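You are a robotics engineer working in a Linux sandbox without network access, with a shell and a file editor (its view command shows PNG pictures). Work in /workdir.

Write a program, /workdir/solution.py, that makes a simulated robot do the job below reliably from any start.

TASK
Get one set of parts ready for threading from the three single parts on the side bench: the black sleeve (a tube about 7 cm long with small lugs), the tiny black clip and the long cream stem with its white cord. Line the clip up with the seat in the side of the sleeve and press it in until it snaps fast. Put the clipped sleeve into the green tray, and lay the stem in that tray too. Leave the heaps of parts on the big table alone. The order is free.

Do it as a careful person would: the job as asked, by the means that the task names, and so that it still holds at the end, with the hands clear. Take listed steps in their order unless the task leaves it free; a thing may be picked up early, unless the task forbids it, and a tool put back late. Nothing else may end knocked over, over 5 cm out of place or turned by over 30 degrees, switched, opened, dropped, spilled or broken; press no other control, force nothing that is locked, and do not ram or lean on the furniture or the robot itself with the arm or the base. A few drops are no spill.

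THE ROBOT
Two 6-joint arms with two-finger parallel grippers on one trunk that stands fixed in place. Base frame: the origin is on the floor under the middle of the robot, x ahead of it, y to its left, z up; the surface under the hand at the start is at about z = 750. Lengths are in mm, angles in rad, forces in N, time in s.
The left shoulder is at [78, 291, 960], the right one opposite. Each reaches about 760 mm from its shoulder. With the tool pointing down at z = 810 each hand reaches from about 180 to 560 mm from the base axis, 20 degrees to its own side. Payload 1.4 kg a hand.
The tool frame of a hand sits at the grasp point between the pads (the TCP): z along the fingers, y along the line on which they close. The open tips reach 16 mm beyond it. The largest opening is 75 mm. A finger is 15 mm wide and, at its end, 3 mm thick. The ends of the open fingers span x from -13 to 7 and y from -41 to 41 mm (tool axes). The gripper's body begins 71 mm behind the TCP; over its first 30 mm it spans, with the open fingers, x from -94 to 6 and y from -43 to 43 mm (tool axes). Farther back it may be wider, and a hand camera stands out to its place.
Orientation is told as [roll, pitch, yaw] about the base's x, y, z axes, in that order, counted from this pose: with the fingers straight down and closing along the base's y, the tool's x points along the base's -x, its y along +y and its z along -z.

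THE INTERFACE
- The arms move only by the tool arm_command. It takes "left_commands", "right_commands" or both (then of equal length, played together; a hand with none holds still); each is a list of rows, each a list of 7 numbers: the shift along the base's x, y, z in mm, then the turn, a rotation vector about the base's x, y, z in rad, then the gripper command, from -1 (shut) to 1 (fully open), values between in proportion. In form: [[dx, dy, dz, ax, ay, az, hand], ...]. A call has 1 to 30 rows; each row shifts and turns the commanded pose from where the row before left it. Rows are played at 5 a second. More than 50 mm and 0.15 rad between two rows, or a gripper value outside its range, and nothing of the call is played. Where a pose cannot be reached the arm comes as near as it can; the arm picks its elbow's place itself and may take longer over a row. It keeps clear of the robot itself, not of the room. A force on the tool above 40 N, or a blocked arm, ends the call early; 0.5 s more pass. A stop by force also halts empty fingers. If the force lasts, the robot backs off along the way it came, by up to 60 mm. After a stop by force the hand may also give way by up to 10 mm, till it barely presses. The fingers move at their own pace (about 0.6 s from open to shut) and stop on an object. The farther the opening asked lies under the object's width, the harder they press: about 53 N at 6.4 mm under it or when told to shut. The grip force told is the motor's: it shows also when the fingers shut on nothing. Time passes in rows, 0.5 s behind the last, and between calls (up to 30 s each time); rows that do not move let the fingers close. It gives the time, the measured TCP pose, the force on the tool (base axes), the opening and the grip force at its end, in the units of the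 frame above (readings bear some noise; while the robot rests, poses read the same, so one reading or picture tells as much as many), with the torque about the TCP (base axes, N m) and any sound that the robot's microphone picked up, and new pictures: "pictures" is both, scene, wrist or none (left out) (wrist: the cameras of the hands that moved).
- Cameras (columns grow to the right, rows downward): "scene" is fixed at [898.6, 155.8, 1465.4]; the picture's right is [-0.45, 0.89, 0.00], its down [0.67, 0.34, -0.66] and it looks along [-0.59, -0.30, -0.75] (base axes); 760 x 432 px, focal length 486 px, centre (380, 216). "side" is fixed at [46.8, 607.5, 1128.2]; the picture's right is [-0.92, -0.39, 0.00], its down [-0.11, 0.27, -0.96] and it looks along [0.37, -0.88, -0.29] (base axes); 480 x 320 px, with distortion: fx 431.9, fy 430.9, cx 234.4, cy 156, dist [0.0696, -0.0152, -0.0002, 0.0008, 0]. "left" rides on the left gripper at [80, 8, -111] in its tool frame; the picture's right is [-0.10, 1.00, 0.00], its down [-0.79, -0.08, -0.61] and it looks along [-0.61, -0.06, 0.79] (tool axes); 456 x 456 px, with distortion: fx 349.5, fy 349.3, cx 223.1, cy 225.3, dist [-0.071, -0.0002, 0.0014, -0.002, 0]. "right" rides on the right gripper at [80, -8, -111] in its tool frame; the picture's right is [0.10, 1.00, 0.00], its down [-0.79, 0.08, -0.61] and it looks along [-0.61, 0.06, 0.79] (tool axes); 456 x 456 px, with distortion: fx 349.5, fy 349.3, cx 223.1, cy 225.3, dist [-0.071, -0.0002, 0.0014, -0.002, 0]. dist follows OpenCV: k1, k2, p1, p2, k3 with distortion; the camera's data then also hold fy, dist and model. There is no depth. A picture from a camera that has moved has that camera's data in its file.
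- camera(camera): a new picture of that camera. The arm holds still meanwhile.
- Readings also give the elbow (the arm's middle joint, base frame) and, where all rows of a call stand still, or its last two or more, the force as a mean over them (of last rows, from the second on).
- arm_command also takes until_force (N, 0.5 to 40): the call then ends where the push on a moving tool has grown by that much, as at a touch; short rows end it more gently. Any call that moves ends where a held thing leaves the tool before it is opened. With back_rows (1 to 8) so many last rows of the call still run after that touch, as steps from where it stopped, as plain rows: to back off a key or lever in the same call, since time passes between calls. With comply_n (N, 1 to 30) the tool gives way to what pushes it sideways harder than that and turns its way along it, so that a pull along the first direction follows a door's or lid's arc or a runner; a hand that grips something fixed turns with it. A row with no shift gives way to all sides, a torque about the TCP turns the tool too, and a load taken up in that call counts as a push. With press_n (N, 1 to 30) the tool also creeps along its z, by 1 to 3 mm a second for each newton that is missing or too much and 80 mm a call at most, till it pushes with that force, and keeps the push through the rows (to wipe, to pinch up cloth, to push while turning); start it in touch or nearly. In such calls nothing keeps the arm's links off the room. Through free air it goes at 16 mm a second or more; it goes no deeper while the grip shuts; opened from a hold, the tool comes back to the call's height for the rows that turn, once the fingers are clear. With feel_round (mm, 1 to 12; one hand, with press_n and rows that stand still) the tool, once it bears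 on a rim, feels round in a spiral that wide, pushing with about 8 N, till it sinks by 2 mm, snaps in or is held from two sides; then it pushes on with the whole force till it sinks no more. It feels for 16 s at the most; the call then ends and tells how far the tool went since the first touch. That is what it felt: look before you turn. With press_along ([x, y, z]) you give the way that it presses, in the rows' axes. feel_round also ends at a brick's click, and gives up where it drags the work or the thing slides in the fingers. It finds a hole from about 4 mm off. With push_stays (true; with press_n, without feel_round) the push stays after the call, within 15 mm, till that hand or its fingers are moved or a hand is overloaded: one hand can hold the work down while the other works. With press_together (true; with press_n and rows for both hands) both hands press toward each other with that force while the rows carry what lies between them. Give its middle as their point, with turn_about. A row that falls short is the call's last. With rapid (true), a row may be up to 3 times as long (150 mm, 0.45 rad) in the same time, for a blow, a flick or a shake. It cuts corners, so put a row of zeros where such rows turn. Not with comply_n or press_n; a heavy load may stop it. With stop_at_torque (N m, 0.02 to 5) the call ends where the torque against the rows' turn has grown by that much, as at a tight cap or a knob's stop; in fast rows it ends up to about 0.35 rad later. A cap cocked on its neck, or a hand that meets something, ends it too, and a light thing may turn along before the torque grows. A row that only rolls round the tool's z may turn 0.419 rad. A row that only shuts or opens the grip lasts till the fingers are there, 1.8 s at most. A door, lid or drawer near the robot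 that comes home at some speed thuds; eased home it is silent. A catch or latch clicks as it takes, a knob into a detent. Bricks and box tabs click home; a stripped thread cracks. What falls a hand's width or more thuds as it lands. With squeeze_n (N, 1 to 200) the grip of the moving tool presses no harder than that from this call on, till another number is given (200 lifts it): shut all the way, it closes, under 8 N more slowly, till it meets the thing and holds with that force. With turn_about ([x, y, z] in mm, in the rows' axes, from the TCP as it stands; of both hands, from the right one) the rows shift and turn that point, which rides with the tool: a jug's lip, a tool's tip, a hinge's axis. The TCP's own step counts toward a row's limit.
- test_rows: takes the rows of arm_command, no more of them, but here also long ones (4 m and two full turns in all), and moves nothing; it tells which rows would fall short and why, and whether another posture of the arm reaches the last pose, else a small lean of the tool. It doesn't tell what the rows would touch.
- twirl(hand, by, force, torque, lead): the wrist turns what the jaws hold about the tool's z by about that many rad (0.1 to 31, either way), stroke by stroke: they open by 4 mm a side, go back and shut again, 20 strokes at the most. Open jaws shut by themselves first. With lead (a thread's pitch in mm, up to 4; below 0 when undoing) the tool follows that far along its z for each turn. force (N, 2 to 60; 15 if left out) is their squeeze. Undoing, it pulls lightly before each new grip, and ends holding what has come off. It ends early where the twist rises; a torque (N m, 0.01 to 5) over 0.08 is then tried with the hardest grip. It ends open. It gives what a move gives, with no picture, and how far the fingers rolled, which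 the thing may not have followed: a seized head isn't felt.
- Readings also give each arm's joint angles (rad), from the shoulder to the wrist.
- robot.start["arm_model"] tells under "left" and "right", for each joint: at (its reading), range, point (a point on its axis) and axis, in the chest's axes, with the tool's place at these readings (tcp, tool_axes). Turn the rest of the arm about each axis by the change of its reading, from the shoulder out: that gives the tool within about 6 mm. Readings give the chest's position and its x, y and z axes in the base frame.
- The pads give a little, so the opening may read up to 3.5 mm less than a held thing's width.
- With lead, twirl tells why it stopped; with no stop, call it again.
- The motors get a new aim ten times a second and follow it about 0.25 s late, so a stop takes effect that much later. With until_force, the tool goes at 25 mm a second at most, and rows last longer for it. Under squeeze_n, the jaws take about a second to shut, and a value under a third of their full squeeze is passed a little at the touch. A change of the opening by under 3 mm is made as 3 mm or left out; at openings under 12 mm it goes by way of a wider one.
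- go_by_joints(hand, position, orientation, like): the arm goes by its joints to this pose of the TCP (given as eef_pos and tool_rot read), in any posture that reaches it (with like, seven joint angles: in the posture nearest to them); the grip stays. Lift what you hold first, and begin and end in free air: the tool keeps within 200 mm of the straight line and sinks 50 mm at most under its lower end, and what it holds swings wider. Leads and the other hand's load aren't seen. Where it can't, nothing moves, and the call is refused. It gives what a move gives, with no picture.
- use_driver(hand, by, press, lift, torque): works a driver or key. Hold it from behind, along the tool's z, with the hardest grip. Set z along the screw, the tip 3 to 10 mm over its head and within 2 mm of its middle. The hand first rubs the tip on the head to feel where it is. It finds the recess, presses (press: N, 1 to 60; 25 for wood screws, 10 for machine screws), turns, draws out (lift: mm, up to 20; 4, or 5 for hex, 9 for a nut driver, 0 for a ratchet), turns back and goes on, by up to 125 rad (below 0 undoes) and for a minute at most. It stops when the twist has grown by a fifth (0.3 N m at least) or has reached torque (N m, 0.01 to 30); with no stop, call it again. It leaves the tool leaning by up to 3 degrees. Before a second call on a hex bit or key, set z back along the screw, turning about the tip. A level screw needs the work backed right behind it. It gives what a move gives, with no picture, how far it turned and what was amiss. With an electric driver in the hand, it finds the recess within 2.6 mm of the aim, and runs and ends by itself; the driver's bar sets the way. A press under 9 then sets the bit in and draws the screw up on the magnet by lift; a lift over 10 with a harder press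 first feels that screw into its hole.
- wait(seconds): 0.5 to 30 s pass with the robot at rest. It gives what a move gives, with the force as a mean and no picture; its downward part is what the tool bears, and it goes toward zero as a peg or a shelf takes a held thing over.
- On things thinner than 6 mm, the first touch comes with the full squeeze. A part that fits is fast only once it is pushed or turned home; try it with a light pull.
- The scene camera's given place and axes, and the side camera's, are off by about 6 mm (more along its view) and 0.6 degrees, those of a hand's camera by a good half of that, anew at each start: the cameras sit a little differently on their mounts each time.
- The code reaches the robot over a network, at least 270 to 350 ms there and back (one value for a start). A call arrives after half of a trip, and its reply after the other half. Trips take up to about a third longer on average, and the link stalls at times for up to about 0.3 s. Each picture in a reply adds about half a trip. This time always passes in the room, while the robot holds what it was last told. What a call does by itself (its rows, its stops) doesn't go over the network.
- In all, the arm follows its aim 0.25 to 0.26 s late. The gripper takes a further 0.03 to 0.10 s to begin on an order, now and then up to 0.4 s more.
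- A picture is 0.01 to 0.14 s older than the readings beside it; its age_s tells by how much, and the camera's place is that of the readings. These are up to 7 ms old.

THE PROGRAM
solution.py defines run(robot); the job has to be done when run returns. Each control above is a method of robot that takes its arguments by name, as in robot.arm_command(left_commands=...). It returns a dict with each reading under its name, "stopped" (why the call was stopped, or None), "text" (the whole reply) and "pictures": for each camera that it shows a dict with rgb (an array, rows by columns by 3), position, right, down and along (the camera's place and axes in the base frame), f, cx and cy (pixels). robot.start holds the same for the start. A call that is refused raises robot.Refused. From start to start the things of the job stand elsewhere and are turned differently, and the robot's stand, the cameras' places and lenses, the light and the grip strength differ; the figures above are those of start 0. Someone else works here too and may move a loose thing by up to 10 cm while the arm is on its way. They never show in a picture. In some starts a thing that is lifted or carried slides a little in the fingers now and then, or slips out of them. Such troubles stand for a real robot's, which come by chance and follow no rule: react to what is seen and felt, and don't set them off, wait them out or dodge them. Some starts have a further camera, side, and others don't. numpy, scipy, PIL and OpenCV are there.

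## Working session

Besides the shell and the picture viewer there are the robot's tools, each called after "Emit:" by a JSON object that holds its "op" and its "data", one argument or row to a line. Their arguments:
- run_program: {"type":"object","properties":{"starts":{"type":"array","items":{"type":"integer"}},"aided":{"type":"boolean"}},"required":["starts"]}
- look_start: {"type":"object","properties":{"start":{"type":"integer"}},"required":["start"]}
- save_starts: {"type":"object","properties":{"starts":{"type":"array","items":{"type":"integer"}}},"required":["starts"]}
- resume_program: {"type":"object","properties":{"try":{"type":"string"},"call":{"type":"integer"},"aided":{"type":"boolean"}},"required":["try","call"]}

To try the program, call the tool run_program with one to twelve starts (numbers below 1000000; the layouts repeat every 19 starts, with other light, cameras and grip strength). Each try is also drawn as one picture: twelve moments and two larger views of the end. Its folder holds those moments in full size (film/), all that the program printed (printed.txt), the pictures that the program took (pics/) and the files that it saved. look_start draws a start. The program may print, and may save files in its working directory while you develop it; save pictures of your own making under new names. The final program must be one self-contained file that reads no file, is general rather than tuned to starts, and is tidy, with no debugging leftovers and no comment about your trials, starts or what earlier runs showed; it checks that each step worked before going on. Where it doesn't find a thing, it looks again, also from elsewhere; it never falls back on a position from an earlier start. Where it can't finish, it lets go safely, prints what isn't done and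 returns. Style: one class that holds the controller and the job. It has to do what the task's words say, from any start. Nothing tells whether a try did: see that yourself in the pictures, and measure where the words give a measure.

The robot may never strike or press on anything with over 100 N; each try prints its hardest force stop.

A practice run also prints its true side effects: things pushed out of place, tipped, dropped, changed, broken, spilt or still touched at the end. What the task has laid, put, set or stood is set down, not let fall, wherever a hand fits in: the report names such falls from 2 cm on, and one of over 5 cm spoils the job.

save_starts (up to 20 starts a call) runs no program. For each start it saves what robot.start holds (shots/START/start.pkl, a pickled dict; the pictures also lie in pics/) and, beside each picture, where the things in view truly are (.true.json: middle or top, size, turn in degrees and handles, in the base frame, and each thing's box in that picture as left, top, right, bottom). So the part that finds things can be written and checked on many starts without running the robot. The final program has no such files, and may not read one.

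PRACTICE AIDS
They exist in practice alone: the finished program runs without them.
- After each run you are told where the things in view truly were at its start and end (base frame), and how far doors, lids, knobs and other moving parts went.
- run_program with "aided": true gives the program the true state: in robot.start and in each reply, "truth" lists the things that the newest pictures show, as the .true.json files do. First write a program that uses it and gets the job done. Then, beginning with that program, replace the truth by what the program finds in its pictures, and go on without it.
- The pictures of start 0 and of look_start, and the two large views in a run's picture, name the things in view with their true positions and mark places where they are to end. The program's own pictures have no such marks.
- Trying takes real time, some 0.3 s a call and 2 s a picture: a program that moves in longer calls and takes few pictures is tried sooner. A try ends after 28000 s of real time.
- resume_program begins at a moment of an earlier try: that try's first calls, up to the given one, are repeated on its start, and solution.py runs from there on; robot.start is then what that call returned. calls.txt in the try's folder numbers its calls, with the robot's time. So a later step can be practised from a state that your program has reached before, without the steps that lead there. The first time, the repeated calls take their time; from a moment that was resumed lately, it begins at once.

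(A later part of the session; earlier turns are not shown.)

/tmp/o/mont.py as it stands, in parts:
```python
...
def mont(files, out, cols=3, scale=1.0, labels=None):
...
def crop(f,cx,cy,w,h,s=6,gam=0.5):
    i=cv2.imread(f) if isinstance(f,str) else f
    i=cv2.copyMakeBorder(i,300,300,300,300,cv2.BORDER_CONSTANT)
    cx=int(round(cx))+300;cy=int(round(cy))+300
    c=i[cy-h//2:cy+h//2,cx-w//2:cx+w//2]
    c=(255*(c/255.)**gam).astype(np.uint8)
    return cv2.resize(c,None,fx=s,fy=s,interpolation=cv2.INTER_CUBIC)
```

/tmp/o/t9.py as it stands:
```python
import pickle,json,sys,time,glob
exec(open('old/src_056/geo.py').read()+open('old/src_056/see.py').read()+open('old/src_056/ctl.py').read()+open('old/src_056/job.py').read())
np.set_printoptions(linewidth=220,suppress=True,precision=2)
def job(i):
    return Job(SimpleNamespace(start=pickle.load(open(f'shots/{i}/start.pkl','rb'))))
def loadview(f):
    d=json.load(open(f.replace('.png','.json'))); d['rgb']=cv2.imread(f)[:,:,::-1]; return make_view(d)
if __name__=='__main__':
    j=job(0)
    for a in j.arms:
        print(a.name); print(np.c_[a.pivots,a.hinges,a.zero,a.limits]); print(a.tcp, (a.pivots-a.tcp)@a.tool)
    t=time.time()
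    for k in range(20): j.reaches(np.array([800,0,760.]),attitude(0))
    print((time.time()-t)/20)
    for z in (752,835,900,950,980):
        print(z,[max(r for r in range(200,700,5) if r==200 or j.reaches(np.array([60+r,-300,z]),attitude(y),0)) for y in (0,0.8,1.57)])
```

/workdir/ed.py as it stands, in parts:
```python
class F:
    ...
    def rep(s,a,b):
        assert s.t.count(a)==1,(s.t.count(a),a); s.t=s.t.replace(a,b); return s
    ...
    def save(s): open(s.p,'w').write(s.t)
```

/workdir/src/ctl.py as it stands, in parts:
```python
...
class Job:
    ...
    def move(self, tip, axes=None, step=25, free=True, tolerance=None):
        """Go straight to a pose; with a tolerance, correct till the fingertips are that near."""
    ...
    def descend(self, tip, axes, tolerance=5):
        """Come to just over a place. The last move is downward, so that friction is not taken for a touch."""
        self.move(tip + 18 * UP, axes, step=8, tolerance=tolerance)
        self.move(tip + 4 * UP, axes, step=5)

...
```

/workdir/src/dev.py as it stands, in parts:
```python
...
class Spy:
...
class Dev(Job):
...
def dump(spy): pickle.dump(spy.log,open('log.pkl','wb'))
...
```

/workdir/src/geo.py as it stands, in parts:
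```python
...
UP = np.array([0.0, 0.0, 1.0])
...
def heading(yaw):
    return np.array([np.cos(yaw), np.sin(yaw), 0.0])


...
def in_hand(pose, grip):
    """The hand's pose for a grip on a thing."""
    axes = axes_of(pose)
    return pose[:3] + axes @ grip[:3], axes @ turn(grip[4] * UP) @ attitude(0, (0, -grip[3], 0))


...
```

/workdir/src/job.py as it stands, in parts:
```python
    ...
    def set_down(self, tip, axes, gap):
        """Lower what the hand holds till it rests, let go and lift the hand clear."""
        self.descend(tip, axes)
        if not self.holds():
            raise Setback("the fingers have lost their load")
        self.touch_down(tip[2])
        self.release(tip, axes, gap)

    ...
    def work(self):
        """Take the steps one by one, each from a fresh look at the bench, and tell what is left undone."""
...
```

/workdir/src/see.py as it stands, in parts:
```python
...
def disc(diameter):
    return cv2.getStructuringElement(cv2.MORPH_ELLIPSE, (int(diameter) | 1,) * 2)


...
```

```bash
cd /workdir && sed -n 295,335p src/job.py; cat mont.py; cat t9.py | head -30; grep -i -n "snap\|pop" runs/084_start*/calls.txt | head -30; tail -5 runs/084_start1000/calls.txt
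```

```text
        for tries_left in (3, 2, 1, 0):
            if self.lay_stem(raised(self.best_rest(grip, stem_rests(self.tray)), too_high), grip, tries_left):
                return self.confirm_stowed("stem")
        raise Setback("the tray does not stay in its place")

    def straddle_stem(self, stem, grip):
        """Bring the open fingers down to both sides of the shaft, as the hand sees it from close by."""
        tip, axes = in_hand(stem, grip)
        self.set_gap(34)
        self.travel(tip + 30 * UP, axes, CRUISE - 20)
        for seen in map(stem_pose, cream_stretches(self.look())):
            aside, askew = local(tip, seen)[1], wrap(seen[5] - stem[5], np.pi)
            if abs(aside) < 25 and abs(askew) < 0.25:
                break
        else:
            raise Setback("the stem has gone from its place")
        self.descend(tip - aside * axes_of(seen)[:, 1], turn(askew * UP) @ axes)

    def lay_stem(self, rest, grip, fussy):
        """From so high that the cord hangs free, bring the stem down head first: the cord trails into the tray.

        Tells whether it was set down. It is not if the tray has moved or, when fussy, if the cord hangs out.
        """
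        x, y, _ = local(rest[:3], self.tray)
        entry = in_tray(self.tray, -x, y - np.copysign(75, y), CORD_FREE - TABLE, 0, rest[5] - self.tray[5])
        ahead = np.r_[12 * heading(rest[5]), 0, 0, 0]
        low = raised(rest + ahead, 55)
        self.move(*self.leaned(entry, grip), step=20)
        if self.tray_has_moved():
            return False
        self.move(*self.leaned(0.4 * entry + 0.6 * low, grip), step=15)
        self.move(*in_hand(low, grip), step=12, tolerance=8)
        if self.tray_has_moved():
            return False
        place = self.place_by_walls(rest, grip)
        self.move(*in_hand(raised(place + ahead, 20), grip), step=10)
        if fussy and cord_hangs_out(self.overview(), self.tray):
            self.log("cord out")
            self.move(*in_hand(low, grip), step=12)
            return False
        self.stem_in_tray = local(stretch(rest, -10, STEM_LENGTH + 10), self.tray)
import cv2, numpy as np, sys
def mont(files, out, cols=3, scale=1.0, labels=None):
    ims=[cv2.imread(f) if isinstance(f,str) else f for f in files]
    ims=[cv2.resize(i,None,fx=scale,fy=scale,interpolation=cv2.INTER_CUBIC if scale>1 else cv2.INTER_AREA) for i in ims]
    h=max(i.shape[0] for i in ims); w=max(i.shape[1] for i in ims)
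    rows=(len(ims)+cols-1)//cols
    M=np.zeros((rows*h,cols*w,3),np.uint8)
    for k,i in enumerate(ims):
        i=i.copy()
        if labels: cv2.putText(i,str(labels[k]),(3,14),0,0.5,(0,255,255),1)
        M[(k//cols)*h:(k//cols)*h+i.shape[0],(k%cols)*w:(k%cols)*w+i.shape[1]]=i
    cv2.imwrite(out,M)
def crop(f,cx,cy,w,h,s=6,gam=0.5):
    i=cv2.imread(f) if isinstance(f,str) else f
    i=cv2.copyMakeBorder(i,300,300,300,300,cv2.BORDER_CONSTANT)
    cx=int(round(cx))+300;cy=int(round(cy))+300
    c=i[cy-h//2:cy+h//2,cx-w//2:cx+w//2]
    c=(255*(c/255.)**gam).astype(np.uint8)
    return cv2.resize(c,None,fx=s,fy=s,interpolation=cv2.INTER_CUBIC)
import pickle,json,sys,time,glob
exec(open('src/geo.py').read()+open('src/see.py').read()+open('src/ctl.py').read()+open('src/job.py').read())
np.set_printoptions(linewidth=220,suppress=True,precision=2)
def job(i):
    return Job(SimpleNamespace(start=pickle.load(open(f'shots/{i}/start.pkl','rb'))))
def loadview(f):
    d=json.load(open(f.replace('.png','.json'))); d['rgb']=cv2.imread(f)[:,:,::-1]; return make_view(d)
if __name__=='__main__':
    j=job(0)
    for a in j.arms:
        print(a.name); print(np.c_[a.pivots,a.hinges,a.zero,a.limits]); print(a.tcp, (a.pivots-a.tcp)@a.tool)
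    t=time.time()
    for k in range(20): j.reaches(np.array([800,0,760.]),attitude(0))
    print((time.time()-t)/20)
    for z in (752,835,900,950,980):
        print(z,[max(r for r in range(200,700,5) if r==200 or j.reaches(np.array([60+r,-300,z]),attitude(y),0)) for y in (0,0.8,1.57)])
208 307.5 s arm_command
209 307.8 s camera
210 309.0 s arm_command
211 313.6 s arm_command
212 313.9 s camera
```

```bash
cd /workdir && cat > clips.py <<'EOF'
import glob,sys
from t9 import *
from mont import mont,crop
ims=[];L=[]
for d in sorted(sum((glob.glob(f'runs/{r}_start*') for r in sys.argv[1:]),[]),key=lambda d:int(d.split('start')[1])):
    fs=sorted(f for f in glob.glob(d+'/pics/*.png') if 'left' in f or 'right' in f)
    best=None
    for f in fs[::-1][:4]:
        v=loadview(f)
        dark=(v.rgb.max(2)<70)
        g=cv2.morphologyEx(v.green.astype(np.uint8),cv2.MORPH_CLOSE,disc(45))>0
        m=cv2.morphologyEx((dark&g&~v.green).astype(np.uint8),cv2.MORPH_OPEN,disc(7))
        n,lab,st,c=cv2.connectedComponentsWithStats(m)
        if n>1:
            k=1+np.argmax(st[1:,4]); best=(f,c[k]); break
    if best is None: best=(fs[-1],(228,228))
    ims.append(cv2.resize(cv2.imread(fs[-1]),(400,400))); L.append(d[5:])
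mont(ims,'v/a.png',4,0.9,L)
EOF
python3 clips.py 084
```

```text
(no output)
```

View /workdir/v/a.png

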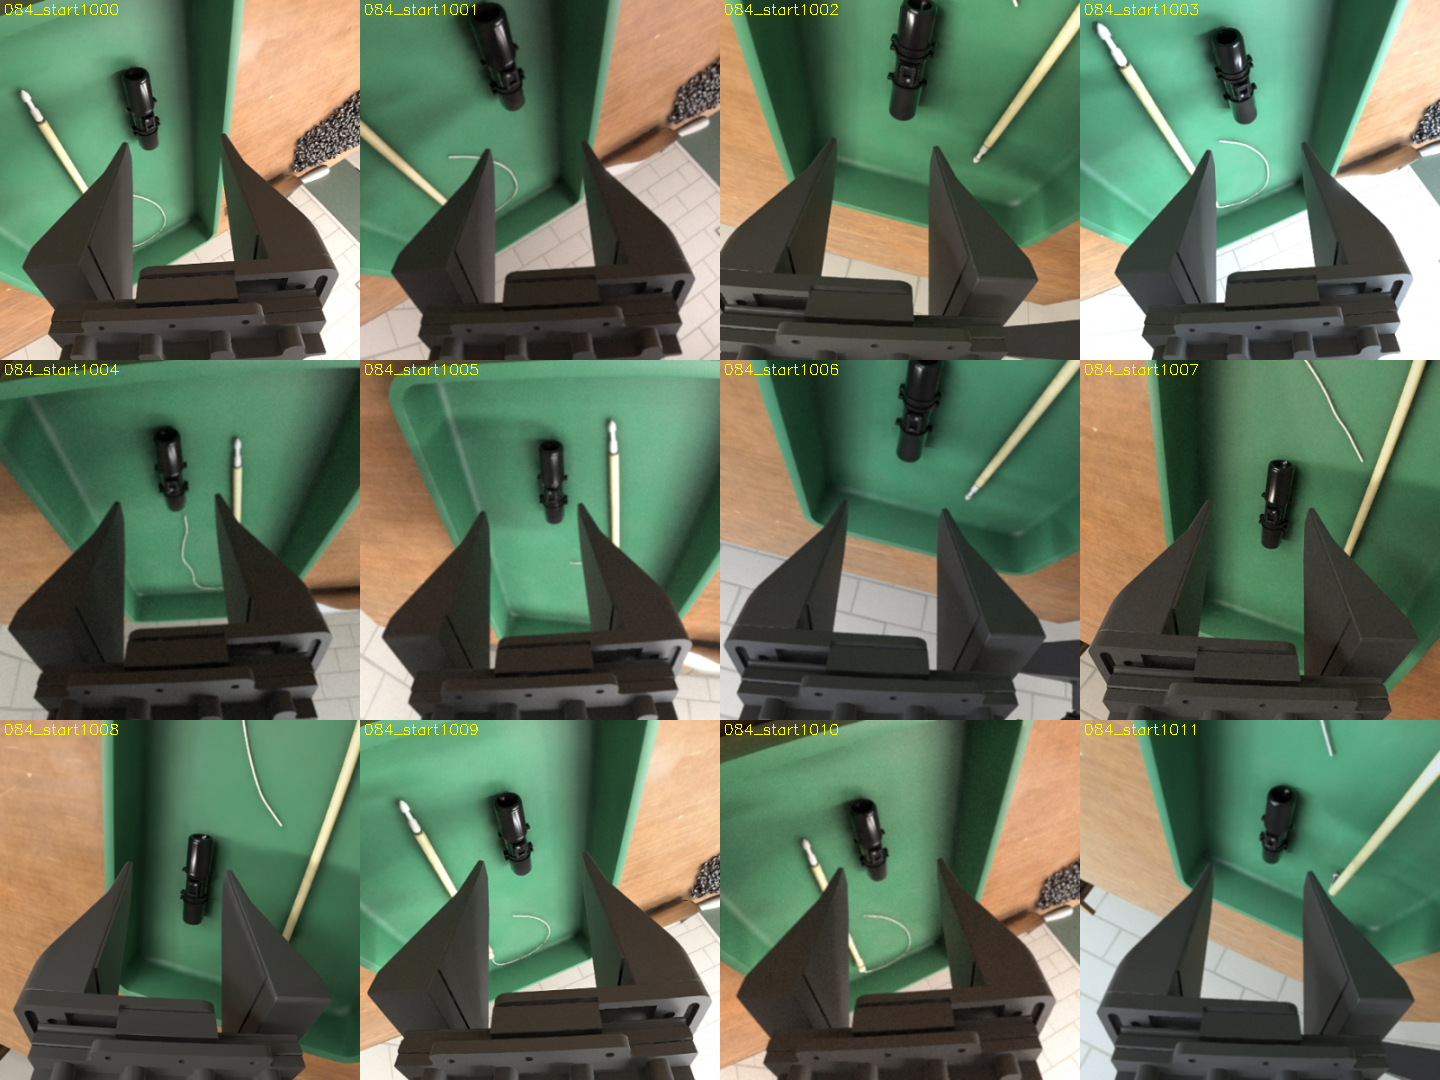

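```bash
cd /workdir && cat > clips2.py <<'EOF'
import glob,sys,cv2
from mont import mont,crop
P={1000:(143,118),1001:(148,72),1002:(188,72),1003:(160,88),1004:(173,125),1005:(192,135),1006:(193,55),1007:(195,155),1008:(197,172),1009:(157,128),1010:(153,133),1011:(196,118)}
ims=[];L=[]
for s,(x,y) in P.items():
    d=f'runs/084_start{s}'
    f=sorted(f for f in glob.glob(d+'/pics/*.png') if 'left' in f or 'right' in f)[-1]
    ims.append(crop(f,x*456/360,y*456/360,60,70,5,0.45)); L.append(str(s))
mont(ims,'v/b.png',4,1,L)
EOF
python3 clips2.py
```

```text
(no output)
```

View /workdir/v/b.png

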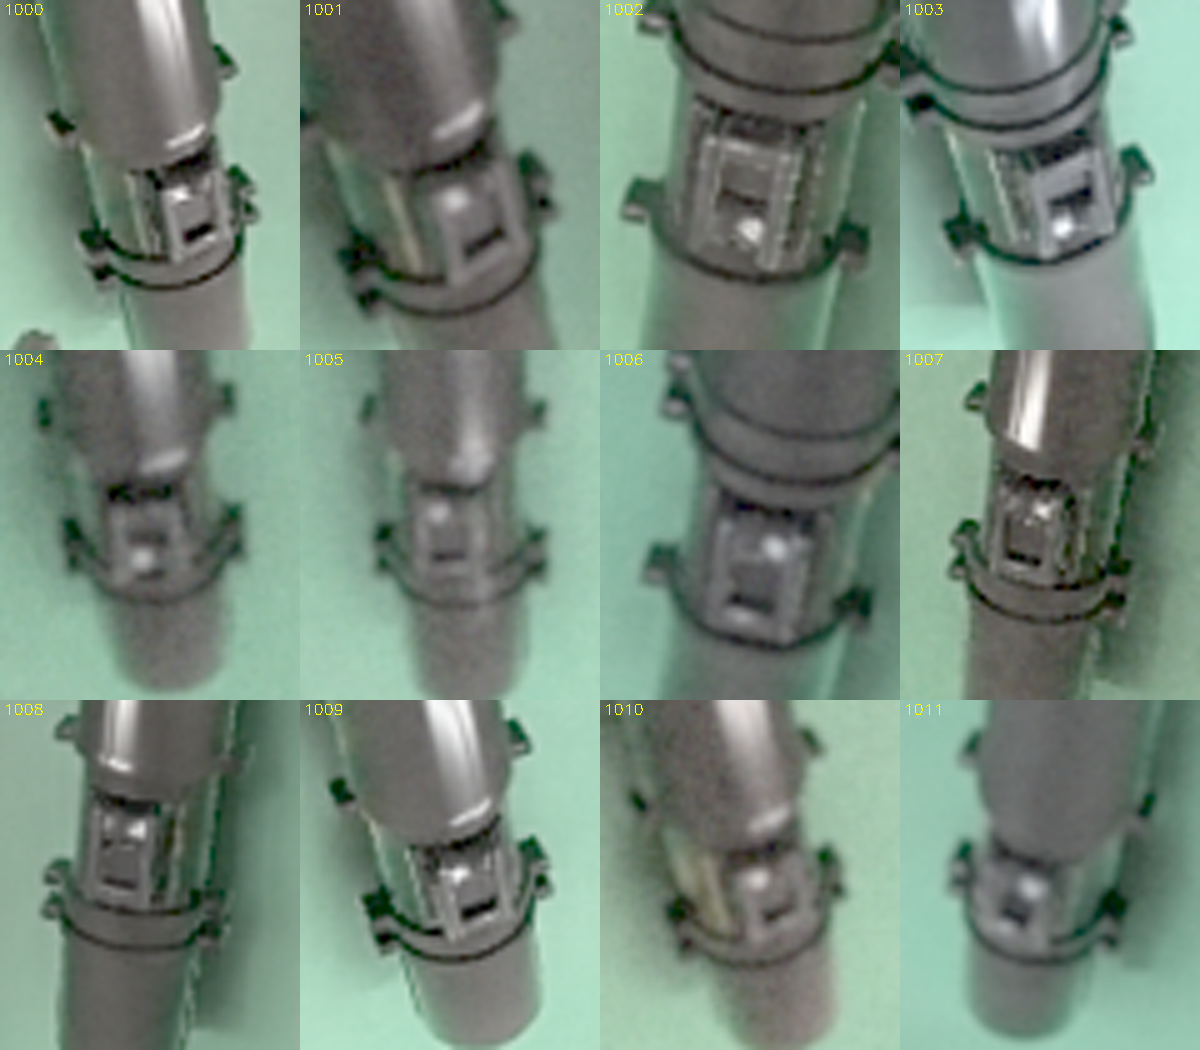

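```bash
cd /workdir; grep -h -i "snap\|click" runs/083_start36[0-3]/more.txt | head
```

```text
  [165] heard: snap
  [164] heard: snap
  [181] heard: snap
  [172] heard: snap
```

```bash
cd /workdir && sed -n 1,400p src/ctl.py
```

```text
# ---------------------------------------------------------------- the robot and its job

Plan = collections.namedtuple("Plan", "cost grip rest")
Sighting = collections.namedtuple("Sighting", "name outlook x y")
FAILED_FITS = (ValueError, cv2.error)            # what a picture raises that nothing can be fitted to


class Setback(Exception):
    """A step did not work out; the job lets go, looks again and tries anew."""


class OutOfReach(Setback):
    """The arm fell short; its next plan leaves more reach to spare."""


class Job:
    """Drives the two arms, one at a time, through the job.

    Places are those of the point between the fingertips; axes are the tool's true axes.
    """

    def __init__(self, robot):
        self.robot = robot
        self.state = robot.start
        self.sounds = []
        self.arms = [self.describe_arm(name, robot.start["arm_model"][name]) for name in HANDS]
        for arm in self.arms:
            self.arm = arm
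            arm.aim = self.read_pose()
        self.views = []
        self.scene_drop = 0.0
        self.sightings = {}
        self.mistakes = set()
        self.tray = None
        self.tray_home = None
        self.stowed = set()
        self.stem_in_tray = None
        self.clip_was_seated = False

    # ------------------------------------------------------------ readings and kinematics

    def describe_arm(self, name, model):
        chest = np.array(self.state["chest position"], float)
        chest_axes = np.array(self.state["chest axes"], float)
        hinges = np.array(model["axis"], float)[JOINTS] @ chest_axes
        pivots = np.array(model["point"])[JOINTS] @ chest_axes + chest
        u, _, vt = np.linalg.svd((np.array(model["tool_axes"], float) @ chest_axes).T)
        return SimpleNamespace(
            name=name, zero=np.array(model["at"])[JOINTS], limits=np.array(model["range"])[JOINTS],
            pivots=pivots, hinges=hinges / np.linalg.norm(hinges, axis=1)[:, None],
            tcp=np.array(model["tcp"]) @ chest_axes + chest, tool=u @ vt,
            parking=np.array([pivots[0, 0] + 150, pivots[0, 1], PARK_HEIGHT]),
            grip=1.0, caution=0.0, lead=np.zeros(6), rising=np.zeros(6),
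            tilt=np.zeros(3), fingers=np.zeros(3), mount=None, measured_at=None, load=None, taken_at=None)

    def for_each_arm(self, reckon):
        """What reckon gives for each arm in turn; the present arm stays the one at work."""
        present, results = self.arm, []
        for arm in self.arms:
            self.arm = arm
            results.append(reckon())
        self.arm = present
        return results

    def reading(self, name):
        return np.array(self.state[f"{self.arm.name}_{name}"], float)

    def read_pose(self):
        return self.reading("eef_pos"), axes_of(np.r_[0, 0, 0, self.reading("tool_rot")]) @ FINGERS_DOWN

    def bearing(self, point):
        x, y, _ = point - self.arm.pivots[0]
        return np.arctan2(y, x)

    def tilt_at(self, point):
        """The turn from the tool's axes as read to its true axes; it goes round with the shoulder."""
        return turn(turn(self.bearing(point) * UP) @ self.arm.tilt)

    def pose(self):
        tcp, axes = self.read_pose()
        axes = self.tilt_at(tcp) @ axes
        return tcp + axes @ (TIP + self.arm.fingers), axes

    def as_read(self, tip, axes):
        tcp = tip - axes @ (TIP + self.arm.fingers)
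        return tcp, self.tilt_at(tcp).T @ axes

    def kinematics(self, angles):
        """The TCP, the tool's axes and the Jacobian at these joint angles."""
        arm, rotation, shift, joints = self.arm, np.eye(3), np.zeros(3), []
        for pivot, hinge, own in zip(arm.pivots, arm.hinges, turn(arm.hinges * (angles - arm.zero)[:, None])):
            joints.append((rotation @ pivot + shift, rotation @ hinge))
            shift = shift + rotation @ (pivot - own @ pivot)
            rotation = rotation @ own
        tcp = rotation @ arm.tcp + shift
        pivots, hinges = np.transpose(joints, (1, 0, 2))
        return tcp, rotation @ arm.tool, np.c_[np.cross(hinges, tcp - pivots), hinges].T

    def reaches(self, tip, axes, spare=10):
        """Whether the arm can take this pose, with some reach and joint travel to spare and clear of the other."""
        arm = self.arm
        if any(np.linalg.norm(tip[:2] - other.parking[:2]) < 175 for other in self.arms if other is not arm):
            return False
        tcp, axes = self.as_read(tip + (spare + arm.caution) * heading(self.bearing(tip)), axes)
        swing, roll = self.bearing(tcp), wrap(yaw_and_lean(axes)[0] - self.bearing(tcp))
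        angles = np.r_[swing * arm.hinges[0, 2], 0.6, 1.5, 1.0, np.pi / 2, roll * arm.hinges[5, 2]]
        for _ in range(25):
            at, now, jacobian = self.kinematics(angles)
            step = np.linalg.lstsq(jacobian, np.r_[tcp - at, turn_between(now, axes)], rcond=1e-7)[0]
            if abs(step).max() < 1e-3:
                return bool((angles > arm.limits[:, 0] + 0.05).all() and (angles < arm.limits[:, 1] - 0.05).all())
            angles += step * min(1, 0.4 / abs(step).max())
        return False

    def leaned(self, pose, grip):
        """The hand's pose for holding a thing in the air: leaned outward about it, or lower, as reach demands."""
        tip, axes = in_hand(pose, grip)
        for drop, angle in itertools.product((0, 40, 80, 120), np.arange(0, 1.25, 0.1)):
            lean = turn(angle * heading(self.bearing(tip) - np.pi / 2))
            hand = pose[:3] + lean @ (tip - pose[:3]) - drop * UP, lean @ axes
            if hand[0][2] > min(tip[2], CRUISE) - 1 and self.reaches(*hand, 25):
                return hand
        raise OutOfReach("the arm cannot lift so high")

    # ------------------------------------------------------------ motion

    def play(self, path, **options):
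        """Lead the commanded pose through the (TCP, axes) of path, one row for each."""
        arm, rows = self.arm, []
        for tcp, axes in path:
            shift, spin = np.round(tcp - arm.aim[0], 1), np.round(turn_between(arm.aim[1], axes), 3)
            arm.aim = arm.aim[0] + shift, turn(spin) @ arm.aim[1]
            rows.append(np.r_[shift, spin, arm.grip].tolist())
        for first in range(0, len(rows), 30):
            self.state = self.robot.arm_command(**{f"{arm.name}_commands": rows[first:first + 30]}, **options)
            self.sounds += re.findall(r"heard: (.*)", self.state["text"])
            if self.state["stopped"] or ("out of reach" in self.state["text"] and np.array(rows)[:, :6].any()):
                arm.aim = self.read_pose()
                if self.state["stopped"]:
                    raise Setback(self.state["stopped"])
                raise OutOfReach(f"the {arm.name} arm fell short")

    def lead(self):
        """How far the command is ahead of the tool: a shift and a turn."""
        (tcp, axes), aim = self.read_pose(), self.arm.aim
        return np.r_[aim[0] - tcp, turn_between(axes, aim[1])]

    def aim_for(self, tip, axes, lead):
        return led(self.as_read(tip, axes), lead)

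    def line(self, start, end, step):
        """Even rows from one commanded pose to another, turning the way that the wrist can."""
        ends = []
        for tcp, axes in (start, end):
            yaw, lean = yaw_and_lean(axes)
            ends.append(np.r_[tcp, self.bearing(tcp) + wrap(yaw - self.bearing(tcp)), lean])
        change = ends[1] - ends[0]
        count = int(max(np.linalg.norm(change[:3]) / step, (abs(change[3]) + np.linalg.norm(change[4:])) / 0.12)) + 1
        return [(p[:3], attitude(p[3], p[4:])) for p in np.linspace(*ends, count + 1)[1:]]

    def move(self, tip, axes=None, step=25, free=True, tolerance=None):
        """Go straight to a pose; with a tolerance, correct till the fingertips are that near."""
        axes = self.pose()[1] if axes is None else axes
        for _ in range(4):
            self.play(self.line(self.arm.aim, self.aim_for(tip, axes, self.arm.lead), step))
            if free and np.linalg.norm(self.lead()[:3]) > BLOCKED:
                self.hold(self.arm.lead)
                raise Setback("the hand has met something")
            if free:
                self.arm.lead = self.lead()
            if tolerance is None or np.linalg.norm(self.pose()[0] - tip) < tolerance:
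                break

    def travel(self, tip, axes, height=CRUISE, tolerance=6):
        """Go to a pose by way of a safe height."""
        here = self.pose()[0]
        height = max(height, min(here[2], tip[2]))
        if here[2] < height - 8:
            self.move(np.r_[here[:2], height])
        if tip[2] < height - 8:
            self.move(np.r_[tip[:2], height], axes, step=35)
        self.move(tip, axes, step=35, tolerance=tolerance)

    def hold(self, lead):
        """Bring the command to this lead over the tool, which friction keeps where it is."""
        self.play(self.line(self.arm.aim, led(self.read_pose(), lead), 12))

    def ease(self, share):
        """After a stroke, take the command so far toward rising that the hand neither sinks nor lifts."""
        self.hold((1 - share) * self.lead() + share * self.arm.rising)

    def rise(self, height):
        """Lift straight off: all joints are first brought to the verge of moving."""
        tcp, axes = led(self.read_pose(), self.arm.rising)
        self.play(self.line(self.arm.aim, (tcp, axes), 25) + self.line((tcp, axes), (tcp + height * UP, axes), 8))
        self.arm.lead = self.arm.rising = self.lead()

    def stroke(self, shift, axes):
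        """Rise and come straight down again, to end shifted by this much and turned to these axes.

        Small moves stick in the joints; strokes that all run alike end where they are aimed.
        """
        end = self.arm.aim[0] + shift
        askew = turn_between(self.pose()[1], axes)
        turned = turn(askew * (abs(askew) > (0.015, 0.015, 0.03))) @ self.arm.aim[1]
        self.rise(15)
        aside = (end + 25 * UP + 8 * heading(self.bearing(end) + np.pi / 2), turned)
        self.play(self.line(self.arm.aim, aside, 25) + [aside]
                  + [(end + height * UP, turned) for height in (25, 25, 19, 14, 10, 7, 4.5, 2.5, 1, 0)])

    def descend(self, tip, axes, tolerance=5):
        """Come to just over a place. The last move is downward, so that friction is not taken for a touch."""
        self.move(tip + 18 * UP, axes, step=8, tolerance=tolerance)
        self.move(tip + 4 * UP, axes, step=5)

    def touch_down(self, floor):
        """Lower the hand till it, or what it holds, meets a floor at about this fingertip height."""
        tip, axes = self.pose()
        for depth in range(6, 40, 6):
            self.move(np.r_[tip[:2], floor - depth], axes, step=4, free=False)
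            if self.pose()[0][2] > floor - depth + 4:
                return self.hold(self.arm.lead)
        raise Setback("the hand felt no floor")

    def set_gap(self, gap):
        grip = round(min(2 * gap / FULL_GAP - 1, 1), 3)
        if grip != self.arm.grip:
            self.arm.grip = grip
            self.play([self.arm.aim] * 4)

    def park(self):
        """Put the arm beside the work, where it hides nothing."""
        if np.linalg.norm(self.pose()[0] - self.arm.parking) > 40:
            self.travel(self.arm.parking, attitude(0), tolerance=None)

    # ------------------------------------------------------------ looking

    def hand_parts(self):
        (tip, axes), gap = self.pose(), self.reading("finger_gap")
        return [(part - TIP) @ axes.T + tip for part in fingertips(gap) + finger_roots(gap)]

    def look(self):
        """A picture from the hand's camera, placed rigidly on the hand and with the fingers marked as hiding."""
        arm, (tcp, axes) = self.arm, self.read_pose()
        view = make_view(self.robot.camera(camera=arm.name)["pictures"][arm.name])
        arm.mount = arm.mount or ((view.eye - tcp) @ axes, axes.T @ view.axes)
        axes = self.tilt_at(tcp) @ axes
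        view.eye, view.axes, view.hidden = tcp + axes @ arm.mount[0], axes @ arm.mount[1], self.hand_parts()
        return view

    def arm_parts(self):
        (tip, axes), elbow = self.pose(), self.reading("elbow")
        wrist, motor, body, camera = (np.array([WRIST, MOTOR, BODY, CAMERA]) - TIP) @ axes.T + tip
        return self.hand_parts() + [rod(self.arm.pivots[1], elbow, 60), rod(elbow, wrist, 60),
                                    rod(wrist, motor, 65), rod(wrist, body, 70), rod(body, camera, 30)]

    def overview(self):
        """A picture from the scene camera, with both arms marked as hiding."""
        view = make_view(self.robot.camera(camera="scene")["pictures"]["scene"])
        view.eye -= self.scene_drop * UP
        view.hidden = [part for parts in self.for_each_arm(self.arm_parts) for part in parts]
        return view

    def fit_fingers(self, view):
        """How far the fingertips are off their supposed place in the picture just taken, and how sure that is."""
        (tip, axes), shape = self.pose(), fingertips(self.reading("finger_gap"))
        bare = SimpleNamespace(**{**vars(view), "hidden": []})
        return fit_outline(bare, view.warm, lambda offset: [(part - TIP + offset) @ axes.T + tip for part in shape],
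                           np.zeros(3), (3, 3, 3), 16, keep=near_tips)

    def measure_hand(self):
        """Over bare wood, with open fingers: find the hand's true tilt and its fingertips in the picture."""
        (tip, axes), views, fits = self.pose(), [], []
        roomy = heading(0) if tip[0] < TRUNK_FRONT + 120 else -heading(self.bearing(tip))
        for way in (None, axes[:, 1], axes[:, 0]):
            if way is not None:
                self.move(tip + way * np.copysign(40, way @ roomy), axes)
            views.append(self.look())
            fits.append(self.fit_fingers(views[-1]))
        tilts = [tilt for pair in itertools.combinations(views, 2) if (tilt := fit_tilt(*pair)) is not None]
        offset, share = max(fits, key=lambda fit: fit[1])
        if tilts:
            self.arm.tilt = self.arm.tilt + turn(-self.bearing(tip) * UP) @ np.mean(tilts, 0)
        if share > 0.7:
            self.arm.fingers = self.arm.fingers + offset
        if tilts and share > 0.7:
            self.arm.measured_at = tip
        self.log("hand", np.degrees(tilts), np.degrees(self.arm.tilt), offset, share if share > 0.7 else 0.0)
        self.move(tip, axes)
```

```bash
cd /workdir && cp solution.py old/solution_084.py
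cat ed.py; cat src/x6.py; cat src/x14.py; cat build.py; grep -n "descend(\|set_down(" src/*.py | grep -v "^src/x"
```

```text
class F:
    def __init__(s,n): s.p=f'/workdir/src/{n}.py'; s.t=open(s.p).read()
    def rep(s,a,b):
        assert s.t.count(a)==1,(s.t.count(a),a); s.t=s.t.replace(a,b); return s
    def between(s,a,b,new):
        i=s.t.index(a); k=s.t.index(b,i+1) if b else len(s.t); s.t=s.t[:i]+new+s.t[k:]; return s
    def save(s): open(s.p,'w').write(s.t)
def run(robot):
    spy=Spy(robot); j=Dev(spy)
    try: j.work()
    except Exception: traceback.print_exc()
    dump(spy)
SLEEVE_GRIPS=[g for g in SLEEVE_GRIPS if g[1][0]>0]
def run(robot):
    spy=Spy(robot); j=Dev(spy); j.sounds=['snap']; j.stowed={'stem'}; j.shown=('sleeve plan','clasp')
    try: j.work()
    except Exception: traceback.print_exc()
    dump(spy)
import sys,os,re
parts=['geo','see','ctl','job']
s=''.join(open(f'src/{p}.py').read() for p in parts)
if sys.argv[1:]==['final']:
    s=s.replace('\n    def log(self, *a, **k):\n        pass\n','')
    s=re.sub(r'^ *self\.log\(.*\)\n','',s,flags=re.M)
    s+='\n\ndef run(robot):\n    Job(robot).work()\n'
    assert 'log(' not in s.replace('np.log(','')
else:
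    for a in sys.argv[1:]: s+='\n\n'+open(f'src/{a}.py').read()
open('solution.py','w').write(s)
compile(s,'solution.py','exec'); print(len(s.splitlines()),'lines')
src/ctl.py:213:    def descend(self, tip, axes, tolerance=5):
src/job.py:174:    def set_down(self, tip, axes, gap):
src/job.py:176:        self.descend(tip, axes)
src/job.py:192:            self.set_down(tip, axes, 30)
src/job.py:250:            self.set_down(end, end_axes, 45)
src/job.py:311:        self.descend(tip - aside * axes_of(seen)[:, 1], turn(askew * UP) @ axes)
src/job.py:336:        self.set_down(*in_hand(place, grip), 26)
src/job.py:550:        self.descend(*in_hand(seen * (1, 1, 1, 0, 0, 1), grip), tolerance=3)
src/job.py:564:                return self.set_down(*in_hand(place, grip), 32)
```

```bash
cd /workdir && cat > e81.py <<'EOF'
from ed import F
c=F('ctl')
c.rep('def descend(self, tip, axes, tolerance=5):','def descend(self, tip, axes, height=18, tolerance=5):')
c.rep('self.move(tip + 18 * UP, axes, step=8, tolerance=tolerance)','self.move(tip + height * UP, axes, step=8, tolerance=tolerance)')
c.save()
j=F('job')
j.rep('def set_down(self, tip, axes, gap):','def set_down(self, tip, axes, gap, height=18):')
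j.rep('"""Lower what the hand holds till it rests, let go and lift the hand clear."""\n        self.descend(tip, axes)\n','"""From this height over a place, lower the load till it rests, let go and lift the hand clear."""\n        self.descend(tip, axes, height)\n')
j.rep('''        Tells whether it was set down. It is not if the tray has moved or, when fussy, if the cord hangs out.
''','''        The last of the way down slants back, which draws the hinged tip out straight as it meets the floor.
        Tells whether it was set down. It is not if the tray has moved or, when fussy, if the cord hangs out.
''')
j.rep('ahead = np.r_[12 * heading(rest[5]), 0, 0, 0]','ahead = np.r_[16 * heading(rest[5]), 0, 0, 0]')
j.rep('self.set_down(*in_hand(place, grip), 26)','self.set_down(*in_hand(place, grip), 26, height=8)')
j.save()
EOF
python3 e81.py && cat > src/x15.py <<'EOF'
def run(robot):
    spy=Spy(robot); j=Dev(spy); j.sounds=['snap']; j.stowed=set(); j.shown=()
    j.left_to_do=lambda: {} if 'stem' in j.stowed else {j.stow_stem:'stem'}
    try: j.work()
    except Exception: traceback.print_exc()
    dump(spy)
EOF
cat src/dev.py; python3 build.py dev x15
```

```text
import pickle, traceback
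np.set_printoptions(linewidth=200, suppress=True, precision=1)
def say(*a):
    print(*a); open('more.txt','a').write(' '.join(map(str,a))+'\n')
class Spy:
    def __init__(s, robot):
        s.r=robot; s.start=robot.start; s.Refused=robot.Refused; s.log=[]; s.n=0; s.truth={}; s.job=None; s.note(robot.start)
    def note(s,o):
        for t in o.get('truth',[]):
            n=t['name'].split()[-1]; old=s.truth.get(n); s.truth[n]=t
            if old and n in('tray','sleeve','clip','stem') and s.job and s.job.arm.grip>-1 and np.linalg.norm(np.subtract(t['centre'],old['centre']))>12: say(f'  [{s.n}] MOVED',n,old['centre'],t['centre'])
    def __getattr__(s,k):
        f=getattr(s.r,k)
        def g(**kw):
            o=f(**kw); s.n+=1; s.note(o)
            s.log.append((k,kw,{a:b for a,b in o.items() if a not in('arm_model','pictures')}))
            for l in o['text'].split('\n'):
                if k!='camera' and l and not l.startswith(('left_','right_','chest','clock','left joints','right joints')): say(f'  [{s.n}]',l[:200])
            return o
        return g
def tr(spy,*names):
    return ' '.join(f"{n}:{np.array(t['centre']).astype(int)} y{t.get('yaw',0):.0f} t{t.get('tilt',0)}" for n in names for t in [spy.truth.get(n)] if t)
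def drawfit(view,parts,s=3):
    a,b,bl,n=outline(view,parts,2.5); C=np.vstack(parts); P=project(view,C[a]*(1-bl)+C[b]*bl)
    c=project(view,C).mean(0); w=int(max(45,abs(project(view,C)-c).max()+15)); x0,y0=int(max(c[0]-w,0)),int(max(c[1]-w,0))
    im=(255*(view.rgb/255)**0.6).astype(np.uint8)[y0:y0+2*w,x0:x0+2*w,::-1]
    if not im.size: return np.zeros((10,10,3),np.uint8)
    s=400/(2*w); im=cv2.resize(im,None,fx=s,fy=s,interpolation=cv2.INTER_CUBIC)
    for p in P: cv2.circle(im,tuple(((p-(x0,y0)+0.5)*s-0.5).round().astype(int).tolist()),1,(0,255,0),-1)
    return im
class Dev(Job):
    def let_go(s):
        import sys; open('more.txt','a').write(f'[{s.robot.n}] SETBACK {sys.exc_info()[1]}\n'); print(f'   at [{s.robot.n}]'); super().let_go()
    def __init__(s,spy):
        super().__init__(spy); spy.job=s
    def log(s,tag,*a,pose=None,score=None,view=None):
        spy=s.robot; out=[f'[{spy.n}]',s.arm.name[0],tag]+[np.array2string(np.array(x),precision=2 if tag in('hand',) else 1).replace('\n','') if isinstance(x,(np.ndarray,list)) else (f'{x:.2f}' if isinstance(x,float) else str(x)) for x in a]
        if pose is not None:
            out+=[str(pose[:3]),str(np.degrees(pose[3:])),f'{score:.2f}']
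            if view is not None: cv2.imwrite(f'fit_{spy.n:03d}_{tag}.jpg',drawfit(view,placed(SLEEVE if a[0]=='sleeve' else CLIP,pose)))
        if tag in('seat','shut','in hand','press','after'): out.append(rel(spy))
        open('more.txt','a').write(' '.join(out)+'\n')
        if tag in s.shown: print(*out)
    shown=()
def dump(spy): pickle.dump(spy.log,open('log.pkl','wb'))
def rel(spy):
    c,s=spy.truth.get('clip'),spy.truth.get('sleeve')
    if not c or not s: return ''
    d=(np.array(c['centre'])-s['centre'])@turn(np.radians(s['yaw'])*UP)
    return f"| true {d} dy{(c['yaw']-s['yaw']+90)%360-90:.0f} t{c['tilt']},{s['tilt']} S{s['centre'][0]:.0f},{s['centre'][1]:.0f}"
1609 lines
```

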